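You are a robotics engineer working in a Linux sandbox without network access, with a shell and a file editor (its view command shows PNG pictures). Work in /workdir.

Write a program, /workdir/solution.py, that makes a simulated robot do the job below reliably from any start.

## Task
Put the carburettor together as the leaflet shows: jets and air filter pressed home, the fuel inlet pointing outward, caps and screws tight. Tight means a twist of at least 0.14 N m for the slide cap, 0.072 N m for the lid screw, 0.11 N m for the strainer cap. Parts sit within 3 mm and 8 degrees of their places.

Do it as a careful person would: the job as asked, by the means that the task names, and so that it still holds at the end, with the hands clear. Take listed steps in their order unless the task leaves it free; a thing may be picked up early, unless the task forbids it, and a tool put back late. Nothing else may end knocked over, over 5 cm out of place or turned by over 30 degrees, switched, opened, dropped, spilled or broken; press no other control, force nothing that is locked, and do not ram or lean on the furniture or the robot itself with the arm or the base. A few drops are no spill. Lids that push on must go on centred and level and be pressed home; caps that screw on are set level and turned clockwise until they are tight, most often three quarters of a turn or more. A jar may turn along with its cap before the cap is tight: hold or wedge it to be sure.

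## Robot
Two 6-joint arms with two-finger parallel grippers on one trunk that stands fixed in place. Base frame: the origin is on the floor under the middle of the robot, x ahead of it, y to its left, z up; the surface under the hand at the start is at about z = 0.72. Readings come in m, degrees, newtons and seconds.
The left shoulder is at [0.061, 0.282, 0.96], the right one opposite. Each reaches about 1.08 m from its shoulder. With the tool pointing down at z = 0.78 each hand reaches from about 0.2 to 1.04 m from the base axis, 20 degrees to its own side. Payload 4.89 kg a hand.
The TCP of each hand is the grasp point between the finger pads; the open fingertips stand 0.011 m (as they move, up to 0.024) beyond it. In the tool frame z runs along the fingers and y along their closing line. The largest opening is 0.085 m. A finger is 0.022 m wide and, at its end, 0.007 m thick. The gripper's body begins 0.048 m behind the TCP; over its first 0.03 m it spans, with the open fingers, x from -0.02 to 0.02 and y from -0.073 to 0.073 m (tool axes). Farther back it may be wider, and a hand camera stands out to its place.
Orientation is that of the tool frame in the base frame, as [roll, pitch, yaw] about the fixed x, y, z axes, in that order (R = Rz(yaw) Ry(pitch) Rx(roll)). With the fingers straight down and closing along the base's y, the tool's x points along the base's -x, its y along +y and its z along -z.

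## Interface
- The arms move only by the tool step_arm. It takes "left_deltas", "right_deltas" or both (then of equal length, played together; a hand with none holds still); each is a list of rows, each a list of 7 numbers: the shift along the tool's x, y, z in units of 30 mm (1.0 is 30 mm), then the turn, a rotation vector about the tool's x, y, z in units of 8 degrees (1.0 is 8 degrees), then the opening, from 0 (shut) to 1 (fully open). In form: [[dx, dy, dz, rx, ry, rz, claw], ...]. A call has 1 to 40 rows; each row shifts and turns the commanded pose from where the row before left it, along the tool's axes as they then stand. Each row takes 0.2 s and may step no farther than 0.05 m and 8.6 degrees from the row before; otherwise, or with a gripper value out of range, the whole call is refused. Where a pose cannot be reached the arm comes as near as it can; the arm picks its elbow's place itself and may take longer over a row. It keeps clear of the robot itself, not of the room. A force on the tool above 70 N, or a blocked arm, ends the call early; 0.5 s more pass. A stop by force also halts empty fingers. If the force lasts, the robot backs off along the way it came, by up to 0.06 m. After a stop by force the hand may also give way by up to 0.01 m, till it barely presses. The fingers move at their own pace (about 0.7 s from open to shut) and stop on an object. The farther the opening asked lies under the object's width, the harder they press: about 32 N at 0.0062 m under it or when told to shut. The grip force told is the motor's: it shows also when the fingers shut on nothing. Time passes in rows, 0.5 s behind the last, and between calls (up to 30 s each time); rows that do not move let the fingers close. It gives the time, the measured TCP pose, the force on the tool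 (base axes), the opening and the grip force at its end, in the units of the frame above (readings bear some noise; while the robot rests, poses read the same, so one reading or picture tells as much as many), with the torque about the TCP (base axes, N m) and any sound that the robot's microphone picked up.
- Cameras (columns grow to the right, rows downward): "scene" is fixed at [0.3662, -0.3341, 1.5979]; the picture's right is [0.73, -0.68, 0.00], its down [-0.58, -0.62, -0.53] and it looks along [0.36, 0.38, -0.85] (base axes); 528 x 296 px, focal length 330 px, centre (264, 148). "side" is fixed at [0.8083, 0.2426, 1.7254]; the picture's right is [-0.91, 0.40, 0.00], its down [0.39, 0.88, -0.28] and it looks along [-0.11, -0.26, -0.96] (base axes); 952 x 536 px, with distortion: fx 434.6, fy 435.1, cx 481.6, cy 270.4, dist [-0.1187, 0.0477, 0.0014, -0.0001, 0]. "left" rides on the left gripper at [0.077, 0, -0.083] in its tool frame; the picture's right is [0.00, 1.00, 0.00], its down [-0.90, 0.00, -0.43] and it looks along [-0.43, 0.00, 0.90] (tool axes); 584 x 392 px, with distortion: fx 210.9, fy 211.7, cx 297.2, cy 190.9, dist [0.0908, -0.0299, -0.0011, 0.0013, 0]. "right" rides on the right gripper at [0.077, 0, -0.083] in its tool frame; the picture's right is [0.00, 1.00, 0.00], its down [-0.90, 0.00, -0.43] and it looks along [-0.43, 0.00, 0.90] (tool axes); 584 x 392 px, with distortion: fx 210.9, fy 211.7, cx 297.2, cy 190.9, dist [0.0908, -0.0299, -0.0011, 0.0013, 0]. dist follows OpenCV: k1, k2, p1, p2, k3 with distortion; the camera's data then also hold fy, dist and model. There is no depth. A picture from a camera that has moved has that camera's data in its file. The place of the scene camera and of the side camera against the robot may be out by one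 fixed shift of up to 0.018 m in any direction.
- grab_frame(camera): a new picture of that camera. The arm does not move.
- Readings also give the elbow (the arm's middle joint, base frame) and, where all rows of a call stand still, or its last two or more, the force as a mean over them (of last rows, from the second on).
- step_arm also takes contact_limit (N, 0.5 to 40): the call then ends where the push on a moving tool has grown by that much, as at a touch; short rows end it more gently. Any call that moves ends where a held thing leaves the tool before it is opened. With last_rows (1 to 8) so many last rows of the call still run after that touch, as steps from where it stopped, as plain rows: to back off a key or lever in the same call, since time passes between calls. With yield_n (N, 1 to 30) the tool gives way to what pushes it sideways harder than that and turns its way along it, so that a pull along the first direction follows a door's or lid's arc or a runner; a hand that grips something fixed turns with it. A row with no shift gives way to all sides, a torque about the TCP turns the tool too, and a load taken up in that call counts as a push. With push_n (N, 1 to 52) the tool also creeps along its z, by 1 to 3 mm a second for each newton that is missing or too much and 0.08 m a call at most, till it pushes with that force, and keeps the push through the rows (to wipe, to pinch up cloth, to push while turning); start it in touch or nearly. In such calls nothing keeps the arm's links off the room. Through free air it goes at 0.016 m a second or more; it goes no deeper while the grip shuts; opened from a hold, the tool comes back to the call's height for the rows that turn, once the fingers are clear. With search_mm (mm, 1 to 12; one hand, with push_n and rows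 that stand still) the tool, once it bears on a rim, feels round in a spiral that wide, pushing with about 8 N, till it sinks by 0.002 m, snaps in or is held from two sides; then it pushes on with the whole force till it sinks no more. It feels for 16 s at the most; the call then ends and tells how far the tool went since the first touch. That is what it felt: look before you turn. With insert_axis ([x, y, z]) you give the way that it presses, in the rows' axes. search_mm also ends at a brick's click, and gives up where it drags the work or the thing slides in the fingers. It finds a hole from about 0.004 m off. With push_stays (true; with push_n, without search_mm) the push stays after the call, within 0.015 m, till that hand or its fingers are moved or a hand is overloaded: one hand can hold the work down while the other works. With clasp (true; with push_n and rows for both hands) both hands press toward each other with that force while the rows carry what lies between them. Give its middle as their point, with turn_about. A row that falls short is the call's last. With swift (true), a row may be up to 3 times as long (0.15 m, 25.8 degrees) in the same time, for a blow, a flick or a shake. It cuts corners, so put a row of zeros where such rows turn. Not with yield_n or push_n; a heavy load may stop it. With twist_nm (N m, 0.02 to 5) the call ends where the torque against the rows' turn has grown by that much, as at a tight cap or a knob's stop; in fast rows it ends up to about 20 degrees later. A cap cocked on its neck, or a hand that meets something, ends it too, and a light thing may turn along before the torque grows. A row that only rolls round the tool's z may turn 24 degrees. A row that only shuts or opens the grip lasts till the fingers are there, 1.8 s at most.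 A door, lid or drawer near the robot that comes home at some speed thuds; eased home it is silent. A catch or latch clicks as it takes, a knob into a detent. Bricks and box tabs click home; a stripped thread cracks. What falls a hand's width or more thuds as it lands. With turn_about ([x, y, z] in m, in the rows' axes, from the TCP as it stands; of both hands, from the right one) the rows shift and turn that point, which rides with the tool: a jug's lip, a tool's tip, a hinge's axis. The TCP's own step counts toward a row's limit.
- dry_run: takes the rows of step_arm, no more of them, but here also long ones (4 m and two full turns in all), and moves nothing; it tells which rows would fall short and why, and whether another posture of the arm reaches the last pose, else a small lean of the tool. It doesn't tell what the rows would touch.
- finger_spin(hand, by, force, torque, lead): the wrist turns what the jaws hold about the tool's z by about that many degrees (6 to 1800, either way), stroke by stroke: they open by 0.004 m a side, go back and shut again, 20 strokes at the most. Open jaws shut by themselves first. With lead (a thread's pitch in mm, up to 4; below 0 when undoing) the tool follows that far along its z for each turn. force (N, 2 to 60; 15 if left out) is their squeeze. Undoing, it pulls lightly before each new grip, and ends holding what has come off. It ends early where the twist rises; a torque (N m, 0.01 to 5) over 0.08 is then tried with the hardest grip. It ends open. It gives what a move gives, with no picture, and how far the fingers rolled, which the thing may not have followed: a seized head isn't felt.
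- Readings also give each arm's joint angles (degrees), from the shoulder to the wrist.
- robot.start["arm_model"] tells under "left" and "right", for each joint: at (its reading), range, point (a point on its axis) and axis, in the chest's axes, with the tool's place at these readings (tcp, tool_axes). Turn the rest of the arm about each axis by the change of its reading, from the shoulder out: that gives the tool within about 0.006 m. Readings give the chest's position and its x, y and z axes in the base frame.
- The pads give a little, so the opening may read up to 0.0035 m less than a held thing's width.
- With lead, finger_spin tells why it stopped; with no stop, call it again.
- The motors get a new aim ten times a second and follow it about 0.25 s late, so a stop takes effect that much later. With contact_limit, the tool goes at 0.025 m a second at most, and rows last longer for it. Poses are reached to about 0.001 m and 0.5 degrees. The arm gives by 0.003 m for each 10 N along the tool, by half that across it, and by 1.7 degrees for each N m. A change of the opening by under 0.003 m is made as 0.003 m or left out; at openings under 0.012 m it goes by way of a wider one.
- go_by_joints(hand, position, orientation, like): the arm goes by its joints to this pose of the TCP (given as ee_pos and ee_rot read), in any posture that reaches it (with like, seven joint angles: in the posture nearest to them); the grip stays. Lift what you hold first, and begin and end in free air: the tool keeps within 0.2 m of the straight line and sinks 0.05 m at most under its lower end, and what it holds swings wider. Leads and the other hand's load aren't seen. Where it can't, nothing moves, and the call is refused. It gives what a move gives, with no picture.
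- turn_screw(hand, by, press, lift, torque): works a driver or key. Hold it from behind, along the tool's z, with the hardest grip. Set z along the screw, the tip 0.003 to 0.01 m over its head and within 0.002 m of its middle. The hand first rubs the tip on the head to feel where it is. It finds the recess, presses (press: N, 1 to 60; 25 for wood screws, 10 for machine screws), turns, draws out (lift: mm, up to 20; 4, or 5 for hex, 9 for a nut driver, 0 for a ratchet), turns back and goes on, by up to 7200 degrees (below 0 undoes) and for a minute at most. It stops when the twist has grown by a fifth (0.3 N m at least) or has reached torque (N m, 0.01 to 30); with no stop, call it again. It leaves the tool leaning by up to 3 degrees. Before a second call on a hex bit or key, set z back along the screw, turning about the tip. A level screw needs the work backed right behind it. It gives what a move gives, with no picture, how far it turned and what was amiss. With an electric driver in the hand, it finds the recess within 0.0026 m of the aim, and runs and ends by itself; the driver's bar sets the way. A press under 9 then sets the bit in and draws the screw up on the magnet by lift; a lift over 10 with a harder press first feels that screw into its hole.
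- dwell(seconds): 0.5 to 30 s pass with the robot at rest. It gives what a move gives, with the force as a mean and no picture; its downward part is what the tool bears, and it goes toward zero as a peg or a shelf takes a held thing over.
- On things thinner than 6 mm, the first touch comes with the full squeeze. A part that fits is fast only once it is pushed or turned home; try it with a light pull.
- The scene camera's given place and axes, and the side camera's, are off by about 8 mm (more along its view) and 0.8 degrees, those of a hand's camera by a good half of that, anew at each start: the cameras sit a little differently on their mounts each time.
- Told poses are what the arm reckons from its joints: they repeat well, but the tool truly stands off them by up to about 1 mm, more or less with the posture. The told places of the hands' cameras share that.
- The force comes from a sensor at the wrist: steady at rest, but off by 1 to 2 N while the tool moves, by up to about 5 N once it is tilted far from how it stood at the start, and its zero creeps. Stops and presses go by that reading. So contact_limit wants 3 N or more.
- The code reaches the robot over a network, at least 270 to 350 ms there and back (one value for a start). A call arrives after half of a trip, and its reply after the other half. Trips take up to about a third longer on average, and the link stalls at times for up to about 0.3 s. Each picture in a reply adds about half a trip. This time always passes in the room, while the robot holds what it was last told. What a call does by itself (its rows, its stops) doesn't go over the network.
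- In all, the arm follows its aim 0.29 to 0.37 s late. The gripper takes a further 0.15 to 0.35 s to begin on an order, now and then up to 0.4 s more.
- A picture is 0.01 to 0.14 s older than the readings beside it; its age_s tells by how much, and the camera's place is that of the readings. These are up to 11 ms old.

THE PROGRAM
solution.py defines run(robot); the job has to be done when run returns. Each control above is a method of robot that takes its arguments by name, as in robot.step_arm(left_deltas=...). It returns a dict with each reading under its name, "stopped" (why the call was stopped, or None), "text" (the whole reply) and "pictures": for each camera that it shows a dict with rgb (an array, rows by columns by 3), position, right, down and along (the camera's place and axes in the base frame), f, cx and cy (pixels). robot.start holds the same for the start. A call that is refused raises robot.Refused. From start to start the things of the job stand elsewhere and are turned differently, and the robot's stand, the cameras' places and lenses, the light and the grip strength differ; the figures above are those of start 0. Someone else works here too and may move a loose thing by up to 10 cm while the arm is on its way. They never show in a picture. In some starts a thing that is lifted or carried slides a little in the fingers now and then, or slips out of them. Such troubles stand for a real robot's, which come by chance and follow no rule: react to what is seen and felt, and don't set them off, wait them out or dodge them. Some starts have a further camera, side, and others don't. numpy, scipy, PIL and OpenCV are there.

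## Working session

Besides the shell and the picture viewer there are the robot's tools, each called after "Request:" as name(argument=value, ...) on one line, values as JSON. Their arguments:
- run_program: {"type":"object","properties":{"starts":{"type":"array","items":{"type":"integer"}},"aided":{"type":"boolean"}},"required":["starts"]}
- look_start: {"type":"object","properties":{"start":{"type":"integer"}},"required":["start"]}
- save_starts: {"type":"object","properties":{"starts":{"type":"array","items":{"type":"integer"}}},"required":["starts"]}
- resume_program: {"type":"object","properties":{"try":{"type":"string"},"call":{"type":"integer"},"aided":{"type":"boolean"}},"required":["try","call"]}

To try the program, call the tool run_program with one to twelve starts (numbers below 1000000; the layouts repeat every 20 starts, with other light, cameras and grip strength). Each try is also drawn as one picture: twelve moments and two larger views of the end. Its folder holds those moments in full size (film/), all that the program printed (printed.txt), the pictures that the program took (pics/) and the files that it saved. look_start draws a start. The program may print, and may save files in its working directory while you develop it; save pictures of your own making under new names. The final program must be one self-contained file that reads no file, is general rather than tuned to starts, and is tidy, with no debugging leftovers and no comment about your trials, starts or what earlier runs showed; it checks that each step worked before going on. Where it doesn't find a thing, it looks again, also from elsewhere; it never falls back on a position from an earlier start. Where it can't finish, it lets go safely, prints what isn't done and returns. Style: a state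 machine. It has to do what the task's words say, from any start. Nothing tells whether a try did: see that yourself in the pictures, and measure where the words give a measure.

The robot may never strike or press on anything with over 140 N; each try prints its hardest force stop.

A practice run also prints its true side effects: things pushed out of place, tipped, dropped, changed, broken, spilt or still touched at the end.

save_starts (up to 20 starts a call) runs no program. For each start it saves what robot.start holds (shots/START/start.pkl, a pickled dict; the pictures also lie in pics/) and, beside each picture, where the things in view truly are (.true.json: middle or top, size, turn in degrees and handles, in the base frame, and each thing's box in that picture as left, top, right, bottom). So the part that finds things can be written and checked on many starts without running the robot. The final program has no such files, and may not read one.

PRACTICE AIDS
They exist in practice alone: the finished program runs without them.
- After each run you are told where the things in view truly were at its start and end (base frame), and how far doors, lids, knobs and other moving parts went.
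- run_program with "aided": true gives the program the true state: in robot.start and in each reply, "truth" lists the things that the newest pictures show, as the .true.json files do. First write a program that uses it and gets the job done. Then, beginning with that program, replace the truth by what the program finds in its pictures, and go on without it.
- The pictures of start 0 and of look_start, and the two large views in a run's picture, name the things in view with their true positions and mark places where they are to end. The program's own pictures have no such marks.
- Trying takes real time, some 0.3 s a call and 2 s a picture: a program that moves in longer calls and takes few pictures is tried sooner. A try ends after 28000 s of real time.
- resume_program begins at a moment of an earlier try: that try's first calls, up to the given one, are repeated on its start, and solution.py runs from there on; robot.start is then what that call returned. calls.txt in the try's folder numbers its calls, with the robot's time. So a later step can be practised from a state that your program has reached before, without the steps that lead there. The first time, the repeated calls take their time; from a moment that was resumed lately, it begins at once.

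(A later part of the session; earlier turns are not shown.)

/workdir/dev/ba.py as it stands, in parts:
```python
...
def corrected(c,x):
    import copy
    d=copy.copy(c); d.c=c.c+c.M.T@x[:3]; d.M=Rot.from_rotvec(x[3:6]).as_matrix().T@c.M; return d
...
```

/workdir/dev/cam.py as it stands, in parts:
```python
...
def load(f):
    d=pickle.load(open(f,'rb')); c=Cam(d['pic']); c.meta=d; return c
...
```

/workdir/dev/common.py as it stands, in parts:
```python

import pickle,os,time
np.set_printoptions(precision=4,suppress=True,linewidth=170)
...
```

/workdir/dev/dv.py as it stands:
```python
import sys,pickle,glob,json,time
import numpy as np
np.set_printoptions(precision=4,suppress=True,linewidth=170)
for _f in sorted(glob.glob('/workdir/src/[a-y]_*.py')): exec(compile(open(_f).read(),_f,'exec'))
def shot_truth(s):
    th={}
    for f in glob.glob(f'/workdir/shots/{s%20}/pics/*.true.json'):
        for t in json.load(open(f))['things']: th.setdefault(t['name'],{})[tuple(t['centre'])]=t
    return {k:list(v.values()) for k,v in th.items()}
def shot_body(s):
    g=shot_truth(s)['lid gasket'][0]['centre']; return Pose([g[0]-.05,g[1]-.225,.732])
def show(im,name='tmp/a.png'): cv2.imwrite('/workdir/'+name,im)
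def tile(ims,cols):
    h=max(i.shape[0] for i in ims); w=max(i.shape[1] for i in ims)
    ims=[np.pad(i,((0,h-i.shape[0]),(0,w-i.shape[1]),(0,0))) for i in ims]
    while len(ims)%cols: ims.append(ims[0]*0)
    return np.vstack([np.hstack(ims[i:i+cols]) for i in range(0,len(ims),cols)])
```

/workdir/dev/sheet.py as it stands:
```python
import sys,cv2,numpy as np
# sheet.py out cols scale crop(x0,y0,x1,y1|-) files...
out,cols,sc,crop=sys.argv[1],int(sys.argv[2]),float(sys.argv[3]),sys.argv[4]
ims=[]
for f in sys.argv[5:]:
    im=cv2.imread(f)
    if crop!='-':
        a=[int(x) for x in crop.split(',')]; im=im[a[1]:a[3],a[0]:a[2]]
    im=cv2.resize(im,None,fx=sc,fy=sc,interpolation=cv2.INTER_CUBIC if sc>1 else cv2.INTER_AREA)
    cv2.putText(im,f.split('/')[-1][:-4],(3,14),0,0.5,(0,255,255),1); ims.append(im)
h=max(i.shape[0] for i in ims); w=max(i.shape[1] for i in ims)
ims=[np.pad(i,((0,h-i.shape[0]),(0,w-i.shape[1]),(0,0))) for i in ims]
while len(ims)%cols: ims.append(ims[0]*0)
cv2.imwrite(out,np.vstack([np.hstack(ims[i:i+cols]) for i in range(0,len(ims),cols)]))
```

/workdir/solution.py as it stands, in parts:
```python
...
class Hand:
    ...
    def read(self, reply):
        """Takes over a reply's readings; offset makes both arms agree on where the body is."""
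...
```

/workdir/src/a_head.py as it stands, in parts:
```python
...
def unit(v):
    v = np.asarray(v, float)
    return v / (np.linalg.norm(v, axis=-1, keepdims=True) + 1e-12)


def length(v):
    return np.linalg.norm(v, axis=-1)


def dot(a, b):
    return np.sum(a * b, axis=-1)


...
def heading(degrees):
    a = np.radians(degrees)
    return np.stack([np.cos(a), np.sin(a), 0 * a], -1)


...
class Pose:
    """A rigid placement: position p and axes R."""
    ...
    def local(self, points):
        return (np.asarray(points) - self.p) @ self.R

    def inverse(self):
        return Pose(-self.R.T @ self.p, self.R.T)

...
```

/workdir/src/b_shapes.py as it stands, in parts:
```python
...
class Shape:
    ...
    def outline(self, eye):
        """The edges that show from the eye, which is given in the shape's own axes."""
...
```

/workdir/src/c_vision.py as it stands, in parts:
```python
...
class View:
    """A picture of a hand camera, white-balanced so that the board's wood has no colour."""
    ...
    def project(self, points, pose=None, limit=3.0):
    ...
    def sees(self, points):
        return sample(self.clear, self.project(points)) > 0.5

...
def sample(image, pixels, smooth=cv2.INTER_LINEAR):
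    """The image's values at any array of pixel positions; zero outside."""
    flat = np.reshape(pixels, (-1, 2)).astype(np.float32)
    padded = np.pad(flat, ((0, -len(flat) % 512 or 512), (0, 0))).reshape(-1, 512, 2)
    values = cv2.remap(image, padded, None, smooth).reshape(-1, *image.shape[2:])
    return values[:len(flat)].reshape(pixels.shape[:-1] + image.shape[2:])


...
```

Request:
run_program(starts=[1,3,4,10,12,17], aided=true)

```text
start 1: the program ran to its end; ended at 264 s after 131 calls; force stops 0; side effects: none; picture: runs/014_start1/film.png
truly, at the start (base frame, m): throttle slide middle [0.791, 0.086, 0.75], turned -98.0 degrees; slide spring middle [0.715, -0.035, 0.748], turned -142.0 degrees; float middle [0.8, 0.139, 0.749], turned 155.0 degrees; lid gasket middle [0.74, 0.375, 0.745], turned -90.0 degrees; chamber lid middle [0.724, 0.471, 0.748], turned 165.0 degrees; fuel strainer middle [0.637, 0.419, 0.742], turned 144.0 degrees; slide cap middle [0.582, 0.056, 0.743], turned 59.0 degrees; main jet middle [0.721, -0.064, 0.737], turned -56.0 degrees; idle jet middle [0.794, -0.02, 0.736], turned 24.0 degrees; air filter middle [0.669, -0.151, 0.753], turned -165.0 degrees; lid screw middle [0.703, 0.556, 0.723], turned 128.0 degrees; lid screw middle [0.593, 0.207, 0.735], turned -144.0 degrees; strainer cap middle [0.655, 0.53, 0.741], turned 98.0 degrees; cross screwdriver middle [0.58, -0.085, 0.747], turned -90.0 degrees; carburettor body middle [0.69, 0.15, 0.775], turned -90.0 degrees; carburettor board middle [0.675, 0.15, 0.739], turned -90.0 degrees
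truly, at the end (base frame, m): throttle slide middle [0.791, 0.086, 0.75], turned -98.0 degrees; slide spring middle [0.715, -0.035, 0.748], turned -142.0 degrees; float middle [0.8, 0.139, 0.749], turned 155.0 degrees; lid gasket middle [0.74, 0.375, 0.745], turned -90.0 degrees; chamber lid middle [0.724, 0.471, 0.748], turned 165.0 degrees; fuel strainer middle [0.637, 0.419, 0.742], turned 144.0 degrees; slide cap middle [0.582, 0.056, 0.743], turned 59.0 degrees; main jet middle [0.721, -0.064, 0.737], turned -56.0 degrees; idle jet middle [0.794, -0.02, 0.736], turned 24.0 degrees; air filter middle [0.669, -0.151, 0.753], turned -165.0 degrees; lid screw middle [0.703, 0.556, 0.723], turned 128.0 degrees; lid screw middle [0.593, 0.207, 0.735], turned -144.0 degrees; strainer cap middle [0.655, 0.53, 0.741], turned 98.0 degrees; old engine middle [0.685, -0.606, 0.852], turned -90.0 degrees; cross screwdriver middle [0.58, -0.085, 0.747], turned -90.0 degrees
plate [np.float32(0.17298377), np.float32(0.18104796)] [0.692 0.148 0.732]
no view right 0 11
no view right 90 11
no view right 45 11
right mount [-0.2892  0.2365  0.1758  7.3076 -1.8894 -3.0524] body [0.6898 0.1488 0.7323] [-0.0008 -0.001  -0.0844] 0.5996338543867061 [113.0781  93.9043  69.1914] 3.355203866958618
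left mount [-0.6209  1.7205  5.1202 -3.6014  0.9541  0.7893] body [0.6906 0.1483 0.7321] [-0.0007  0.0002 -0.2164] 0.632051282051282 [126.3125 100.5625  71.7314] 5.3852317333221436
right 0 [-0.09  -0.031  0.199]
right 1 [ 0.07  -0.095  0.199]
right 2 [-0.091 -0.16   0.199]
right 3 [ 0.069 -0.225  0.2  ]
right 4 [-0.09  -0.29   0.199]
right 5 [ 0.07  -0.355  0.2  ]
right 6 [-0.09 -0.42  0.2 ]
right 7 [ 0.07  -0.424  0.199]
left 0 [-0.09   0.026  0.195]
left 1 [0.07  0.091 0.195]
left 2 [-0.09   0.156  0.195]
left 3 [0.07  0.221 0.195]
left 4 [-0.09   0.286  0.195]
left 5 [0.07  0.35  0.196]
left 6 [-0.09   0.416  0.195]
left 7 [0.07  0.451 0.195]

start 3: the program ran to its end; ended at 275 s after 134 calls; force stops 0; side effects: none; picture: runs/014_start3/film.png
truly, at the start (base frame, m): throttle slide middle [0.772, -0.037, 0.75], turned 35.0 degrees; slide spring middle [0.789, 0.125, 0.748], turned 8.0 degrees; float middle [0.795, 0.315, 0.749], turned 116.0 degrees; lid gasket middle [0.74, 0.375, 0.745], turned -90.0 degrees; chamber lid middle [0.738, 0.529, 0.748], turned 179.0 degrees; fuel strainer middle [0.787, 0.446, 0.742], turned -94.0 degrees; slide cap middle [0.743, -0.214, 0.743], turned 73.0 degrees; main jet middle [0.793, 0.005, 0.737], turned -55.0 degrees; idle jet middle [0.833, 0.079, 0.724], turned -157.0 degrees; air filter middle [0.669, -0.189, 0.753], turned 142.0 degrees; lid screw middle [0.664, 0.468, 0.735], turned 84.0 degrees; lid screw middle [0.816, 0.456, 0.729], turned -25.0 degrees; strainer cap middle [0.582, 0.37, 0.741], turned -151.0 degrees; cross screwdriver middle [0.58, -0.085, 0.747], turned -90.0 degrees; carburettor body middle [0.69, 0.15, 0.775], turned -90.0 degrees; carburettor board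 middle [0.675, 0.15, 0.739], turned -90.0 degrees
truly, at the end (base frame, m): throttle slide middle [0.772, -0.037, 0.75], turned 35.0 degrees; slide spring middle [0.789, 0.125, 0.748], turned 8.0 degrees; float middle [0.795, 0.315, 0.749], turned 116.0 degrees; lid gasket middle [0.74, 0.375, 0.745], turned -90.0 degrees; chamber lid middle [0.738, 0.529, 0.748], turned 179.0 degrees; fuel strainer middle [0.787, 0.446, 0.742], turned -94.0 degrees; slide cap middle [0.743, -0.214, 0.743], turned 73.0 degrees; main jet middle [0.793, 0.005, 0.737], turned -55.0 degrees; idle jet middle [0.833, 0.079, 0.724], turned -157.0 degrees; air filter middle [0.669, -0.189, 0.753], turned 142.0 degrees; lid screw middle [0.664, 0.468, 0.735], turned 84.0 degrees; lid screw middle [0.816, 0.456, 0.729], turned -25.0 degrees; strainer cap middle [0.582, 0.37, 0.741], turned -151.0 degrees; old engine middle [0.685, -0.606, 0.852], turned -90.0 degrees; cross screwdriver middle [0.58, -0.085, 0.747], turned -90.0 degrees
plate [np.float32(0.17045663), np.float32(0.17227004)] [0.684 0.144 0.732]
no view right 0 11
no view right 90 11
no view right 45 11
right mount [ 1.0336  4.7156 -4.2891  3.9613 -2.2596 -1.7912] body [0.69   0.148  0.7318] [-0.0002 -0.0002 -0.1694] 0.6174749163879598 [118.8887  95.8037  67.3242] 2.909392833709717
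left mount [ 0.7326  1.8696  3.2866  6.8105 -1.0278  3.571 ] body [0.6908 0.1488 0.7323] [-0.0004 -0.0006  0.102 ] 0.6338728549141965 [135.2812 108.6406  74.75  ] 4.584519624710083
right 0 [-0.092 -0.026  0.205]
right 1 [ 0.069 -0.092  0.205]
right 2 [-0.092 -0.158  0.205]
right 3 [ 0.068 -0.222  0.205]
right 4 [-0.091 -0.287  0.205]
right 5 [ 0.068 -0.352  0.205]
right 6 [-0.091 -0.417  0.205]
right 7 [ 0.067 -0.423  0.205]
left 0 [-0.089  0.026  0.198]
left 1 [0.072 0.091 0.198]
left 2 [-0.088  0.157  0.197]
left 3 [0.072 0.222 0.197]
left 4 [-0.088  0.286  0.197]
left 5 [0.071 0.351 0.197]
left 6 [-0.088  0.417  0.197]
left 7 [0.071 0.452 0.197]

start 4: the program ran to its end; ended at 282 s after 139 calls; force stops 0; side effects: none; picture: runs/014_start4/film.png
truly, at the start (base frame, m): throttle slide middle [0.792, 0.137, 0.75], turned 97.0 degrees; slide spring middle [0.684, -0.113, 0.748], turned -175.0 degrees; float middle [0.779, 0.204, 0.749], turned -18.0 degrees; lid gasket middle [0.74, 0.275, 0.745], turned -90.0 degrees; chamber lid middle [0.827, 0.368, 0.742], turned 175.0 degrees; fuel strainer middle [0.741, 0.357, 0.742], turned -174.0 degrees; slide cap middle [0.825, -0.204, 0.737], turned 134.0 degrees; main jet middle [0.802, -0.061, 0.737], turned 6.0 degrees; idle jet middle [0.741, -0.083, 0.736], turned 49.0 degrees; air filter middle [0.723, -0.281, 0.753], turned -107.0 degrees; lid screw middle [0.625, 0.234, 0.735], turned 59.0 degrees; lid screw middle [0.584, 0.23, 0.735], turned -149.0 degrees; strainer cap middle [0.647, 0.435, 0.741], turned -58.0 degrees; cross screwdriver middle [0.58, -0.185, 0.747], turned -90.0 degrees; carburettor body middle [0.69, 0.05, 0.775], turned -90.0 degrees; carburettor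 board middle [0.675, 0.05, 0.739], turned -90.0 degrees
truly, at the end (base frame, m): throttle slide middle [0.792, 0.137, 0.75], turned 97.0 degrees; slide spring middle [0.684, -0.113, 0.748], turned -175.0 degrees; float middle [0.779, 0.204, 0.749], turned -18.0 degrees; lid gasket middle [0.74, 0.275, 0.745], turned -90.0 degrees; chamber lid middle [0.827, 0.368, 0.742], turned 175.0 degrees; fuel strainer middle [0.741, 0.357, 0.742], turned -174.0 degrees; slide cap middle [0.825, -0.204, 0.737], turned 134.0 degrees; main jet middle [0.802, -0.061, 0.737], turned 6.0 degrees; idle jet middle [0.741, -0.083, 0.736], turned 49.0 degrees; air filter middle [0.723, -0.281, 0.753], turned -107.0 degrees; lid screw middle [0.625, 0.234, 0.735], turned 59.0 degrees; lid screw middle [0.584, 0.23, 0.735], turned -149.0 degrees; strainer cap middle [0.647, 0.435, 0.741], turned -58.0 degrees; cross screwdriver middle [0.58, -0.185, 0.747], turned -90.0 degrees
plate [np.float32(0.1232097), np.float32(0.167443)] [0.684 0.048 0.732]
right mount [-0.5614  5.8733  4.5285  4.7395  2.2134  2.4095] body [0.6909 0.0498 0.7321] [-0.0006 -0.001   0.1771] 0.6260792778649922 [144.957  119.377   82.3975] 4.664008140563965
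left mount [ 6.0246 -0.3102  8.8725 -1.8774  6.5813 -2.743 ] body [0.6913 0.051  0.7324] [-0.001  -0.0004 -0.2234] 0.6129032258064516 [148.5    126.4995  89.7246] 5.745678424835205
right 0 [-0.088 -0.023  0.197]
right 1 [ 0.071 -0.088  0.196]
right 2 [-0.089 -0.154  0.197]
right 3 [ 0.071 -0.217  0.197]
right 4 [-0.088 -0.283  0.196]
right 5 [ 0.072 -0.349  0.196]
right 6 [-0.088 -0.412  0.197]
right 7 [ 0.072 -0.418  0.197]
left 0 [-0.083  0.029  0.191]
left 1 [0.075 0.094 0.191]
left 2 [-0.083  0.158  0.191]
left 3 [0.077 0.223 0.192]
left 4 [-0.083  0.289  0.191]
left 5 [0.076 0.353 0.191]
left 6 [-0.084  0.418  0.191]
left 7 [0.076 0.453 0.191]

start 10: the program ran to its end; ended at 271 s after 138 calls; force stops 0; side effects: none; picture: runs/014_start10/film.png
truly, at the start (base frame, m): throttle slide middle [0.759, 0.177, 0.75], turned 84.0 degrees; slide spring middle [0.776, 0.125, 0.735], turned 87.0 degrees; float middle [0.633, 0.284, 0.749], turned -115.0 degrees; lid gasket middle [0.69, 0.375, 0.745], turned -90.0 degrees; chamber lid middle [0.693, 0.52, 0.748], turned 26.0 degrees; fuel strainer middle [0.616, 0.564, 0.726], turned 176.0 degrees; slide cap middle [0.674, -0.125, 0.743], turned -117.0 degrees; main jet middle [0.672, -0.042, 0.737], turned -157.0 degrees; idle jet middle [0.744, 0.072, 0.736], turned 13.0 degrees; air filter middle [0.645, -0.199, 0.753], turned 77.0 degrees; lid screw middle [0.566, 0.352, 0.735], turned 74.0 degrees; lid screw middle [0.603, 0.491, 0.735], turned 73.0 degrees; strainer cap middle [0.571, 0.39, 0.741], turned 2.0 degrees; cross screwdriver middle [0.53, -0.085, 0.747], turned -90.0 degrees; carburettor body middle [0.64, 0.15, 0.775], turned -90.0 degrees; carburettor board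 middle [0.625, 0.15, 0.739], turned -90.0 degrees
truly, at the end (base frame, m): throttle slide middle [0.759, 0.177, 0.75], turned 84.0 degrees; slide spring middle [0.776, 0.125, 0.735], turned 87.0 degrees; float middle [0.633, 0.284, 0.749], turned -115.0 degrees; lid gasket middle [0.69, 0.375, 0.745], turned -90.0 degrees; chamber lid middle [0.693, 0.52, 0.748], turned 26.0 degrees; fuel strainer middle [0.616, 0.564, 0.726], turned 176.0 degrees; slide cap middle [0.674, -0.125, 0.743], turned -117.0 degrees; main jet middle [0.672, -0.042, 0.737], turned -157.0 degrees; idle jet middle [0.744, 0.072, 0.736], turned 13.0 degrees; air filter middle [0.645, -0.199, 0.753], turned 77.0 degrees; lid screw middle [0.566, 0.352, 0.735], turned 74.0 degrees; lid screw middle [0.603, 0.491, 0.735], turned 73.0 degrees; strainer cap middle [0.571, 0.39, 0.741], turned 2.0 degrees; old engine middle [0.635, -0.606, 0.852], turned -90.0 degrees; cross screwdriver middle [0.53, -0.085, 0.747], turned -90.0 degrees; carburettor body middle [0.64, 0.15, 0.775], turned -90.0 degrees
plate [np.float32(0.15777716), np.float32(0.19496013)] [0.632 0.144 0.732]
no view right 45 11
right mount [ 7.5166  1.791   7.29   -3.1872  2.1039  0.4172] body [0.6402 0.15   0.7323] [-0.0011 -0.0002  0.063 ] 0.6201104972375691 [128.0312 105.75    78.    ] 4.47358512878418
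left mount [ 0.2825 -4.0766  6.0885  0.3025  1.1997  0.687 ] body [0.6394 0.1506 0.7327] [-0.001  -0.0007 -0.0309] 0.5993767650209368 [140.7754 118.2002  86.6436] 4.982943296432495
right 0 [-0.097 -0.026  0.193]
right 1 [ 0.063 -0.089  0.193]
right 2 [-0.097 -0.155  0.194]
right 3 [ 0.063 -0.22   0.193]
right 4 [-0.096 -0.285  0.193]
right 5 [ 0.063 -0.35   0.194]
right 6 [-0.097 -0.416  0.193]
right 7 [ 0.063 -0.42   0.193]
left 0 [-0.091  0.033  0.193]
left 1 [0.069 0.099 0.192]
left 2 [-0.09   0.163  0.193]
left 3 [0.07  0.228 0.193]
left 4 [-0.09   0.293  0.193]
left 5 [0.069 0.358 0.192]
left 6 [-0.09   0.423  0.193]
left 7 [0.07  0.458 0.192]

start 12: the program ran to its end; ended at 304 s after 148 calls; force stops 0; side effects: none; picture: runs/014_start12/film.png
truly, at the start (base frame, m): throttle slide middle [0.851, -0.115, 0.75], turned -144.0 degrees; slide spring middle [0.761, -0.117, 0.748], turned 70.0 degrees; float middle [0.742, 0.205, 0.749], turned -143.0 degrees; lid gasket middle [0.79, 0.275, 0.745], turned -90.0 degrees; chamber lid middle [0.77, 0.368, 0.748], turned 144.0 degrees; fuel strainer middle [0.646, 0.043, 0.742], turned 126.0 degrees; slide cap middle [0.685, -0.161, 0.743], turned -94.0 degrees; main jet middle [0.761, -0.166, 0.737], turned -51.0 degrees; idle jet middle [0.845, -0.063, 0.736], turned -79.0 degrees; air filter middle [0.727, -0.253, 0.753], turned 14.0 degrees; lid screw middle [0.873, 0.334, 0.723], turned -9.0 degrees; lid screw middle [0.686, 0.359, 0.735], turned 76.0 degrees; strainer cap middle [0.695, 0.42, 0.741], turned -128.0 degrees; cross screwdriver middle [0.63, -0.185, 0.747], turned -90.0 degrees; carburettor body middle [0.74, 0.05, 0.775], turned -90.0 degrees; carburettor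 board middle [0.725, 0.05, 0.739], turned -90.0 degrees
truly, at the end (base frame, m): throttle slide middle [0.851, -0.115, 0.75], turned -144.0 degrees; slide spring middle [0.761, -0.117, 0.748], turned 70.0 degrees; float middle [0.742, 0.205, 0.749], turned -143.0 degrees; lid gasket middle [0.79, 0.275, 0.745], turned -90.0 degrees; chamber lid middle [0.77, 0.368, 0.748], turned 144.0 degrees; fuel strainer middle [0.646, 0.043, 0.742], turned 126.0 degrees; slide cap middle [0.685, -0.161, 0.743], turned -94.0 degrees; main jet middle [0.761, -0.166, 0.737], turned -51.0 degrees; idle jet middle [0.845, -0.063, 0.736], turned -79.0 degrees; air filter middle [0.727, -0.253, 0.753], turned 14.0 degrees; lid screw middle [0.873, 0.334, 0.723], turned -9.0 degrees; lid screw middle [0.686, 0.359, 0.735], turned 76.0 degrees; strainer cap middle [0.695, 0.42, 0.741], turned -128.0 degrees; cross screwdriver middle [0.63, -0.185, 0.747], turned -90.0 degrees
plate [np.float32(0.15313023), np.float32(0.17343014)] [0.728 0.044 0.732]
no view right 45 11
right mount [ 2.4685  8.0982  1.9416 -0.646  -3.4108 -0.7734] body [0.7403 0.049  0.7321] [-0.001  -0.0006  0.1781] 0.6179307321350285 [104.3486  85.9668  58.6953] 3.81260085105896
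left mount [-1.7862 -0.6234  2.5815  1.9774 -4.1018  4.5271] body [0.741  0.0496 0.7324] [-0.0001 -0.0006  0.0502] 0.6404363069731204 [117.8652 100.5195  70.9492] 4.674953460693359
right 0 [-0.092 -0.024  0.2  ]
right 1 [ 0.067 -0.089  0.199]
right 2 [-0.093 -0.155  0.198]
right 3 [ 0.068 -0.219  0.2  ]
right 4 [-0.092 -0.284  0.199]
right 5 [ 0.068 -0.349  0.2  ]
right 6 [-0.092 -0.415  0.199]
right 7 [ 0.068 -0.42   0.2  ]
left 0 [-0.092  0.031  0.196]
left 1 [0.07  0.095 0.197]
left 2 [-0.091  0.16   0.197]
left 3 [0.07  0.225 0.197]
left 4 [-0.092  0.29   0.197]
left 5 [0.069 0.355 0.197]
left 6 [-0.09   0.42   0.196]
left 7 [0.069 0.426 0.196]

start 17: the program ran to its end; ended at 284 s after 141 calls; force stops 0; side effects: none; picture: runs/014_start17/film.png
truly, at the start (base frame, m): throttle slide middle [0.843, -0.142, 0.75], turned 123.0 degrees; slide spring middle [0.849, -0.081, 0.748], turned -68.0 degrees; float middle [0.772, 0.19, 0.749], turned 124.0 degrees; lid gasket middle [0.79, 0.275, 0.745], turned -90.0 degrees; chamber lid middle [0.828, 0.352, 0.748], turned 87.0 degrees; fuel strainer middle [0.784, 0.455, 0.726], turned 0.0 degrees; slide cap middle [0.788, -0.278, 0.743], turned -154.0 degrees; main jet middle [0.721, -0.065, 0.737], turned -43.0 degrees; idle jet middle [0.718, 0.167, 0.736], turned -73.0 degrees; air filter middle [0.693, -0.252, 0.753], turned -179.0 degrees; lid screw middle [0.646, 0.247, 0.735], turned 53.0 degrees; lid screw middle [0.817, 0.417, 0.735], turned 164.0 degrees; strainer cap middle [0.711, 0.482, 0.73], turned -165.0 degrees; cross screwdriver middle [0.63, -0.185, 0.747], turned -90.0 degrees; carburettor body middle [0.74, 0.05, 0.775], turned -90.0 degrees; carburettor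 board middle [0.725, 0.05, 0.739], turned -90.0 degrees
truly, at the end (base frame, m): throttle slide middle [0.843, -0.142, 0.75], turned 123.0 degrees; slide spring middle [0.849, -0.081, 0.748], turned -68.0 degrees; float middle [0.772, 0.19, 0.749], turned 124.0 degrees; lid gasket middle [0.79, 0.275, 0.745], turned -90.0 degrees; chamber lid middle [0.828, 0.352, 0.748], turned 87.0 degrees; fuel strainer middle [0.784, 0.455, 0.726], turned 0.0 degrees; slide cap middle [0.788, -0.278, 0.743], turned -154.0 degrees; main jet middle [0.721, -0.065, 0.737], turned -43.0 degrees; idle jet middle [0.718, 0.167, 0.736], turned -73.0 degrees; air filter middle [0.693, -0.252, 0.753], turned -179.0 degrees; lid screw middle [0.646, 0.247, 0.735], turned 53.0 degrees; lid screw middle [0.817, 0.417, 0.735], turned 164.0 degrees; strainer cap middle [0.711, 0.482, 0.73], turned -165.0 degrees; cross screwdriver middle [0.63, -0.185, 0.747], turned -90.0 degrees
plate [np.float32(0.12033934), np.float32(0.1609597)] [0.736 0.044 0.732]
no view right 0 11
no view right 45 11
right mount [ 0.8184  1.6934 -8.8022  6.9368 -1.3859  0.9105] body [0.7407 0.0496 0.7324] [-0.0011 -0.0012  0.3875] 0.6164810156905018 [139.7012 121.5879  91.6172] 3.433565855026245
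left mount [ 1.9119 -3.9159 -1.6621  5.0455  8.1342  4.6303] body [0.7403 0.0496 0.7318] [-0.0016  0.0002  0.0441] 0.6263610315186247 [138.8359 122.8096  93.4365] 4.241297960281372
right 0 [-0.09  -0.031  0.209]
right 1 [ 0.07  -0.096  0.209]
right 2 [-0.091 -0.162  0.208]
right 3 [ 0.07  -0.226  0.209]
right 4 [-0.091 -0.291  0.208]
right 5 [ 0.071 -0.357  0.208]
right 6 [-0.091 -0.422  0.208]
right 7 [ 0.07  -0.426  0.208]
left 0 [-0.087  0.035  0.201]
left 1 [0.073 0.1   0.2  ]
left 2 [-0.087  0.164  0.201]
left 3 [0.072 0.23  0.199]
left 4 [-0.088  0.295  0.2  ]
left 5 [0.072 0.36  0.201]
left 6 [-0.087  0.425  0.2  ]
left 7 [0.073 0.43  0.2  ]
```

```bash
cd /workdir
sed -i 's/^import pickle,os,time$/import pickle,os,time,builtins\ndef print(*a):\n    with open("log.txt","a") as f: builtins.print(*a,file=f)/' dev/common.py
cat >> dev/dv.py <<'E'
def load_view(f):
    d=pickle.load(open(f,'rb')); told=Pose(*d['told'])
    pic=dict(rgb=d['rgb'],position=told.p,right=told.R[:,0],down=told.R[:,1],along=told.R[:,2],f=d['focal'][0],fy=d['focal'][1],cx=d['centre'][0],cy=d['centre'][1],dist=d['lens'])
    v=View(pic,told.inverse()*Pose(*d['pose']),d['wood'],Pose(*d['tool']),d['width']); v.name=f.split('/')[-1][:-4]; return v
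def load_run(s,run='014'):
    d=pickle.load(open(f'/workdir/runs/{run}_start{s}/state.pkl','rb'))
    return Pose(*d['body']),[load_view(f) for f in sorted(glob.glob(f'/workdir/runs/{run}_start{s}/survey_*.pkl'))]
def crop(v,mid,half=0.025,size=200,solid=None,gamma=0.8):
    mid=np.array(mid); d=unit(mid-v.pose.p); ex=unit(np.cross(v.pose.R[:,1],d)); ey=np.cross(d,ex); res=2*half/size
    t=(np.arange(size)-size/2)*res; px=v.project(mid+t[None,:,None]*ex+t[:,None,None]*ey).astype(np.float32)
    im=cv2.remap(v.rgb,px,None,cv2.INTER_CUBIC)[:,:,::-1]; im=(255*(im/255.)**gamma).astype(np.uint8).copy()
    for so in ([] if solid is None else solid if isinstance(solid,list) else [solid]):
        o=so.shape.outline(so.pose.local(v.pose.p)); r=so.pose(o.points)-v.pose.p; Q=v.pose.p+r*(dot(mid-v.pose.p,d)/dot(r,d))[:,None]-mid
        for x,y,k in zip(Q@ex/res+size/2,Q@ey/res+size/2,o.outer): cv2.circle(im,(int(round(x)),int(round(y))),1 if size>250 else 0,(255,0,255) if k==0 else (0,255,0),-1)
    return im
def near_views(views,p,n=4):
    p=np.array(p); return sorted([v for v in views if v.sees(p[None])[0]],key=lambda v:length(v.pose.p-p))[:n]
E
python3 dev/sheet.py tmp/a.png 3 1.0 - runs/014_start1/survey_left{5,6,7}.png runs/014_start10/survey_left{0,1,7}.png runs/014_start3/survey_{left5,right1,right0}.png
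```

```text
(no output)
```

View /workdir/tmp/a.png

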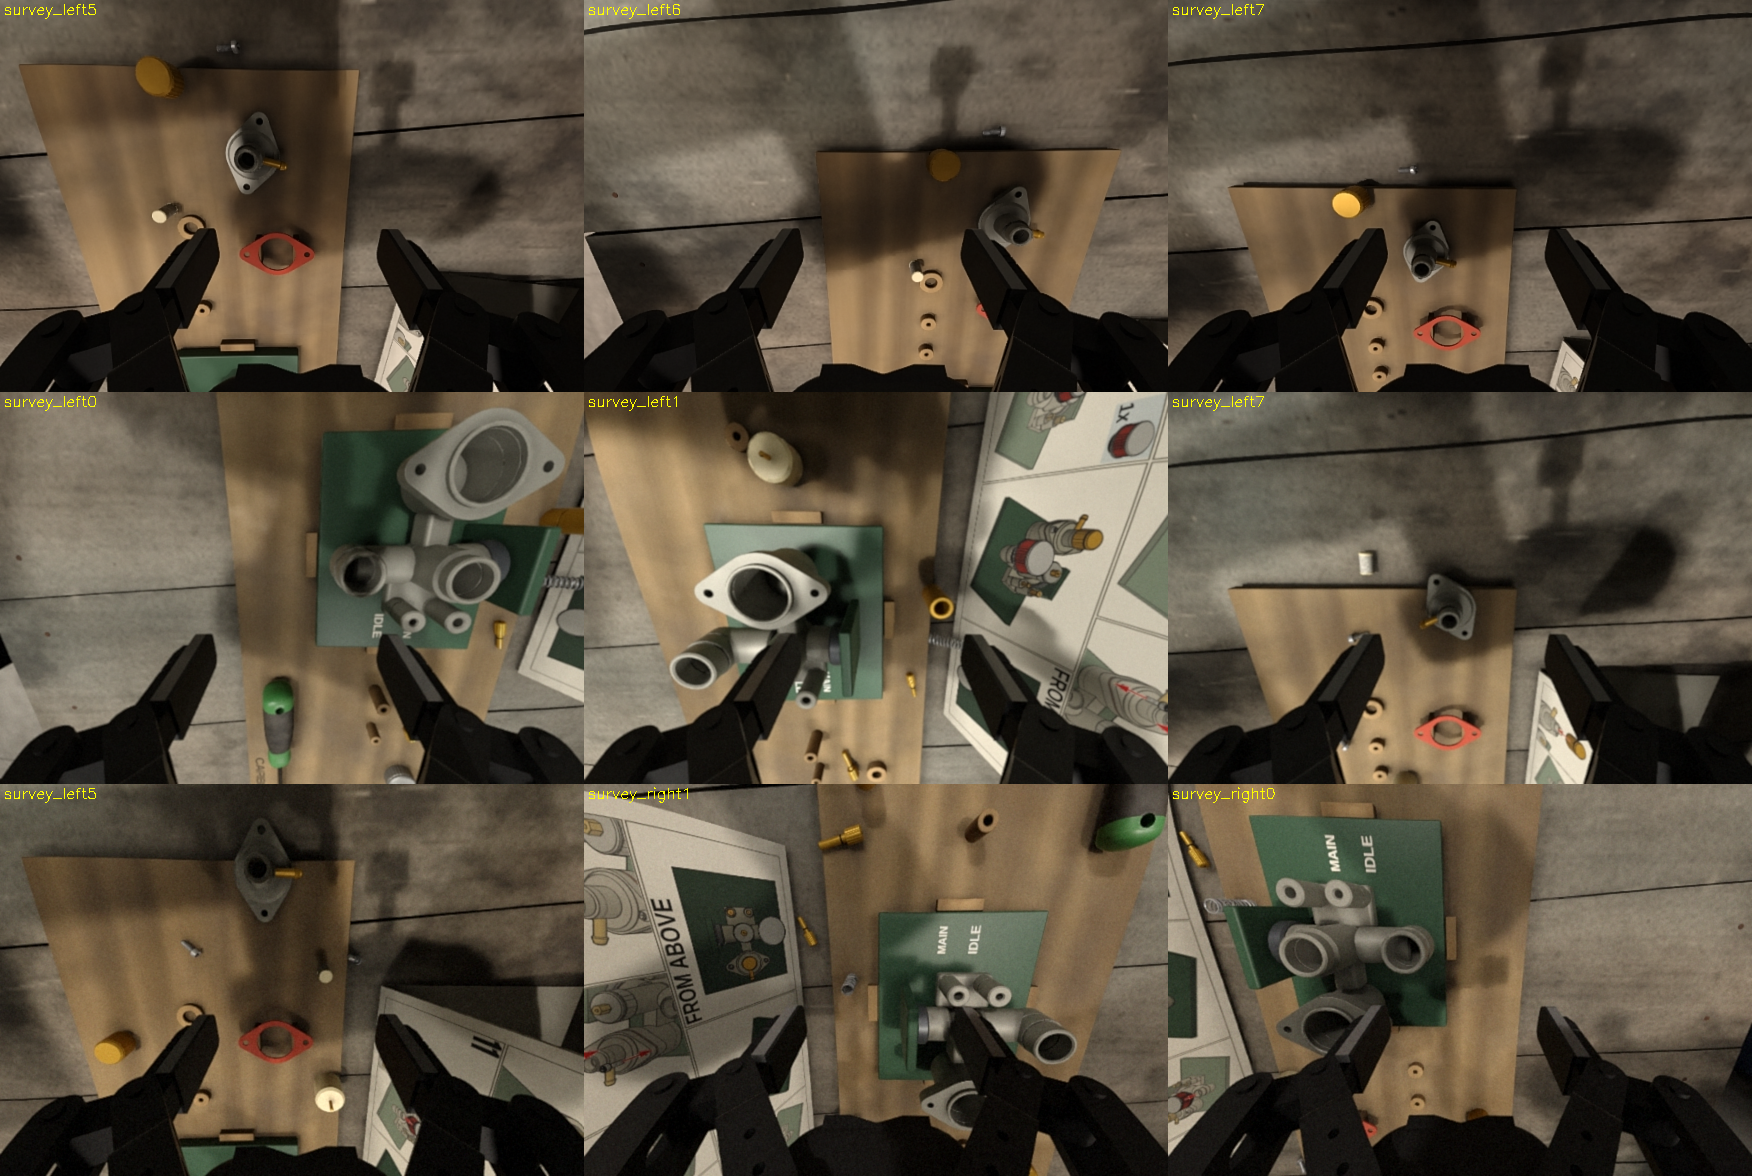

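```bash
cd /workdir; cat dev/ba.py | sed -n 1,14p; cat > tmp/conv.py <<'E'
import sys; sys.path.insert(0,'dev')
import ba
exec(open('dev/dv.py').read())
xr=np.load('tmp/xr.npy'); xl=np.load('tmp/xl.npy')
import os
os.makedirs('tmp/close',exist_ok=True)
for f in sorted(glob.glob('runs/005_start4/*.pkl')):
    c=ba.load(f); n=f.split('/')[-1][:-4]
    left=n[:-1] in ('float','lid_gasket','chamber_lid','fuel_strainer','lid_screw','strainer_cap')
    print(n,np.round(c.meta['p'],3),c.K[0,0],end=' | ') if n.endswith('0') else 0
E
python3 tmp/conv.py; grep -n "view\|Arm(" runs/005_start4/solution.py | tail
```

```text
import sys,glob; sys.path.insert(0,'dev')
from cam import *
from scipy.spatial.transform import Rotation as Rot
from scipy.optimize import least_squares
def corrected(c,x):
    import copy
    d=copy.copy(c); d.c=c.c+c.M.T@x[:3]; d.M=Rot.from_rotvec(x[3:6]).as_matrix().T@c.M; return d
def matches(cs):
    s=cv2.SIFT_create(contrastThreshold=0.015); F=[]
    for c in cs:
        m=np.zeros(c.rgb.shape[:2],np.uint8); m[:230]=1; m[:330,230:365]=1
        k,d=s.detectAndCompute(cv2.resize(c.rgb,None,fx=1,fy=1),m); uv=np.array([p.pt for p in k])-0.25
        q=c.ray(uv)@c.M.T; F.append((q,d))
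    out=[]
air_filter0 [ 0.773 -0.281  0.817] 210.9 | body0 [0.726 0.048 0.918] 210.9 | body10 [0.732 0.009 0.849] 210.9 | chamber_lid0 [0.876 0.369 0.807] 210.9 | float0 [0.83  0.203 0.814] 210.9 | fuel_strainer0 [0.79  0.357 0.806] 210.9 | idle_jet0 [ 0.791 -0.083  0.8  ] 210.9 | lid_gasket0 [0.79  0.276 0.81 ] 210.9 | lid_screw0 [0.674 0.234 0.799] 210.9 | main_jet0 [ 0.852 -0.062  0.801] 210.9 | slide_cap0 [ 0.875 -0.204  0.802] 210.9 | slide_spring0 [ 0.734 -0.113  0.812] 210.9 | strainer_cap0 [0.697 0.436 0.806] 210.9 | throttle_slide0 [0.782 0.136 0.877] 210.9 | 45:    L=Arm(robot,'left'); R=Arm(robot,'right')
50:    def view(A,name,target,dist,yaw,tilt):
58:        view(R,f'body{k}',tgt,dist,yaw,tilt);k+=1
64:            view(R,name.replace(' ','_')+str(j),c+[0,0,0.015],dist,yaw,tilt)
71:            view(L,name.replace(' ','_')+str(j),c+[0,0,0.015],dist,yaw,tilt)
```

```bash
cd /workdir; cat > tmp/conv.py <<'E'
import sys; sys.path.insert(0,'dev')
import ba
exec(open('dev/dv.py').read())
xr=np.load('tmp/xr.npy'); xl=np.load('tmp/xl.npy')
for f in sorted(glob.glob('runs/005_start4/*.pkl')):
    c=ba.load(f); n=f.split('/')[-1][:-4]
    left=n[:-1] in ('float','lid_gasket','chamber_lid','fuel_strainer','lid_screw','strainer_cap')
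    d=ba.corrected(c,xl if left else xr)
    pickle.dump(dict(rgb=c.rgb,told=(c.c,c.M.T),pose=(d.c,d.M.T),focal=np.array([c.K[0,0],c.K[1,1]]),centre=c.K[:2,2],lens=c.d,wood=np.array([148.5,126.5,89.7] if left else [145,119.4,82.4]),tool=(c.meta['p'],c.meta['R']),width=c.meta['w']),open(f'tmp/close/{n}.pkl','wb'))
E
python3 tmp/conv.py; cat > tmp/t.py <<'E'
exec(open('dev/dv.py').read())
T=shot_truth(4); ims=[]
for n in ('throttle slide','slide spring','slide cap','main jet','idle jet','float','lid gasket','chamber lid','lid screw','fuel strainer','strainer cap','air filter'):
    t=[t for t in T[n] if n!='lid screw' or t['centre'][0]>0.6][0]
    for k in range(4):
        v=load_view(f"tmp/close/{n.replace(' ','_')}{k}.pkl"); ims.append(crop(v,t['centre'],max(t['size'])*0.65+0.002,235))
show(tile(ims,8))
E
python3 tmp/t.py
```

```text
(no output)
```

View /workdir/tmp/a.png

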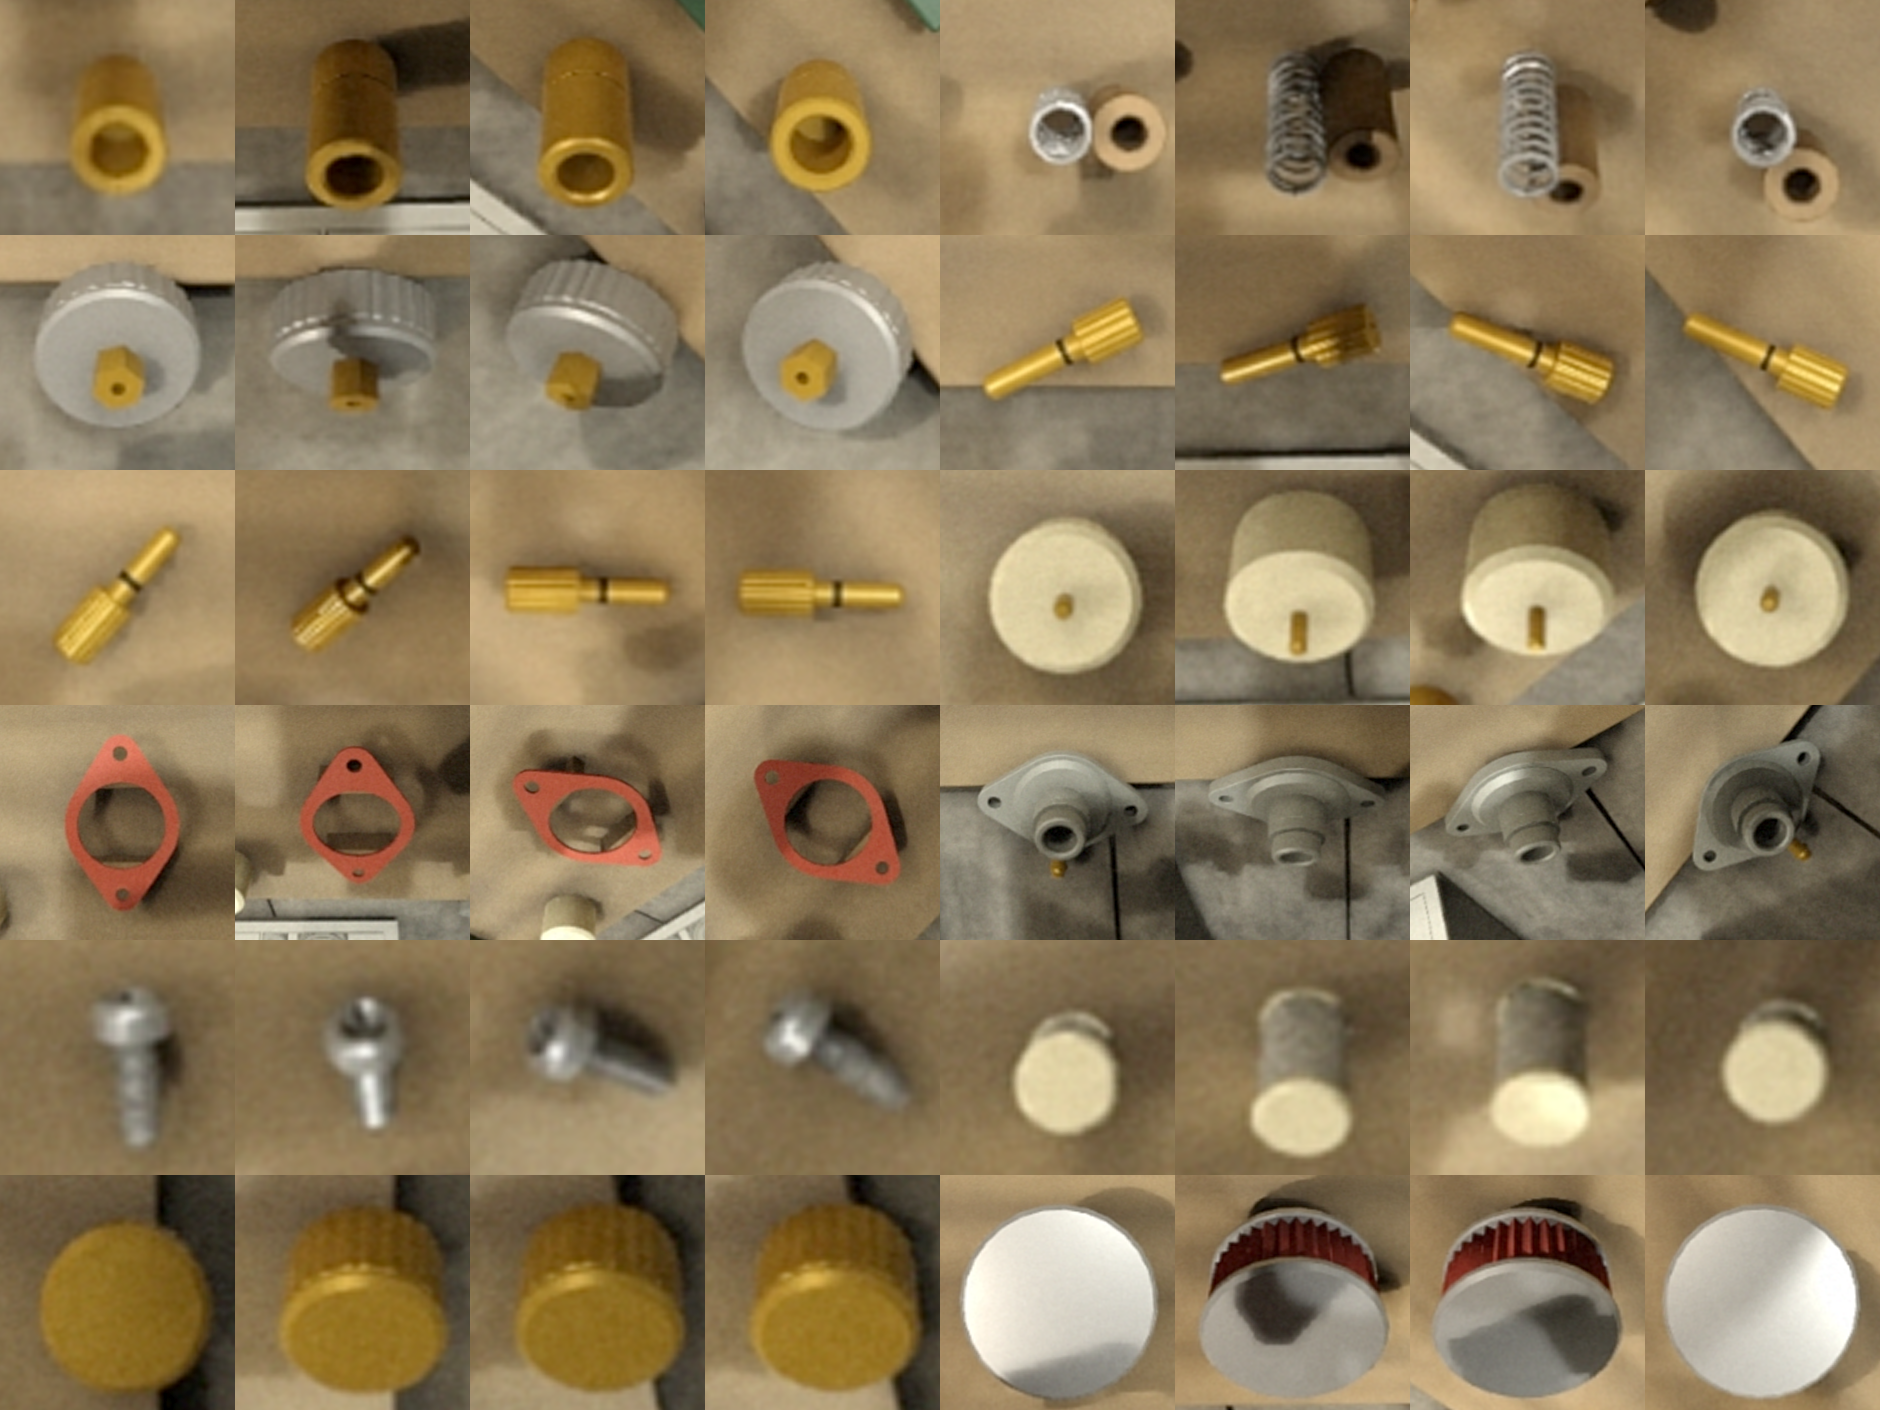

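```bash
cd /workdir; cat > tmp/t.py <<'E'
exec(open('dev/dv.py').read())
S={}
def chroma(c): return np.c_[c[:,1:]/(c[:,:1]+0.05),c[:,0]]
for s in (1,3,4,10,12,17):
    B,V=load_run(s); T=shot_truth(s)
    def add(tag,P):
        P=np.array(P)
        for v in near_views(V,P.mean(0),3):
            ok=v.sees(P); S.setdefault(tag,{}).setdefault(s,[]).append(chroma(sample(v.soft,v.project(P[ok]))))
    g=lambda n:np.array(T[n][0]['centre'])
    ring=lambda r:heading(np.arange(0,360,30))*r
    add('strainer cap',g('strainer cap')+ring(.005)); add('slide',g('throttle slide')+ring(.003)); add('main',g('main jet')+ring(.0005))
    add('float top',g('float')+ring(.01)+.007*Z); add('float side',g('float')+ring(.012)-.012*Z); add('cap',g('slide cap')+ring(.011)+.002*Z)
    add('lid',g('chamber lid')+ring(.017)-.01*Z); add('gasket',g('lid gasket')+ring(.021)); add('filter top',g('air filter')+ring(.02)+.022*Z)
    add('spring',g('slide spring')+ring(.003)); add('strainer',g('fuel strainer')+ring(.002)); add('strainer top',g('fuel strainer')+ring(.003)+.01*Z)
    for t in T['lid screw']: add('screw',np.array(t['centre'])+ring(.0005))
    for y in (-.35,-.12,.12,.3): add('wood',B((-.12 if y>0 else -.05,y,0))+ring(.02)); add('table',B((-.2,y,-.012))+ring(.02))
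    add('table L',B((0,.46,-.012))+ring(.04)); add('plate',B((-.05,.06,.008))+ring(.01)); add('holder',B((-.035,.25,.006))+ring(.009))
for k,d in S.items():
    a=np.vstack([np.vstack(x) for x in d.values()]); q=np.percentile(a,[10,50,90],axis=0).round(2)
    print(f'{k:13s} a',q[:,0],'b',q[:,1],'L',q[:,2])
E
python3 tmp/t.py
```

```text
strainer cap  a [0.05 0.12 0.24] b [-0.57 -0.51 -0.37] L [0.24 0.91 1.78]
slide         a [0.14 0.27 0.43] b [-0.65 -0.61 -0.34] L [0.09 0.52 0.82]
main          a [-0.03  0.06  0.12] b [-0.51 -0.41 -0.18] L [0.71 0.97 1.51]
float top     a [-0.15 -0.11 -0.07] b [-0.02  0.09  0.14] L [1.01 1.63 2.01]
float side    a [-0.12 -0.06  0.03] b [-0.21 -0.03  0.1 ] L [0.45 0.91 1.8 ]
cap           a [-0.18 -0.16 -0.13] b [0.24 0.32 0.37] L [0.97 1.29 1.69]
lid           a [-0.15 -0.13 -0.04] b [-0.03  0.17  0.24] L [0.21 0.56 0.99]
gasket        a [0.56 0.65 0.75] b [-0.03 -0.    0.03] L [0.55 0.81 1.1 ]
filter top    a [-0.19 -0.17 -0.15] b [0.32 0.36 0.43] L [1.01 1.53 2.21]
spring        a [-0.19 -0.15 -0.12] b [0.21 0.29 0.39] L [0.6  0.89 1.43]
strainer      a [-0.14 -0.12 -0.05] b [-0.08  0.12  0.23] L [0.47 1.07 1.69]
strainer top  a [-0.15 -0.12 -0.08] b [0.07 0.13 0.22] L [0.61 1.45 1.95]
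screw         a [-0.16 -0.12 -0.09] b [0.18 0.26 0.34] L [0.36 0.65 1.06]
wood          a [-0.02  0.    0.05] b [-0.08 -0.01  0.03] L [0.56 0.92 1.22]
table         a [-0.13 -0.1  -0.07] b [0.14 0.19 0.22] L [0.47 0.98 1.19]
table L       a [-0.12 -0.1  -0.06] b [0.08 0.15 0.2 ] L [0.35 0.71 0.9 ]
plate         a [-0.54 -0.47 -0.28] b [-0.1  -0.01  0.22] L [0.22 0.37 0.77]
holder        a [0.01 0.04 0.1 ] b [-0.16 -0.1  -0.04] L [0.6  0.9  1.39]
```

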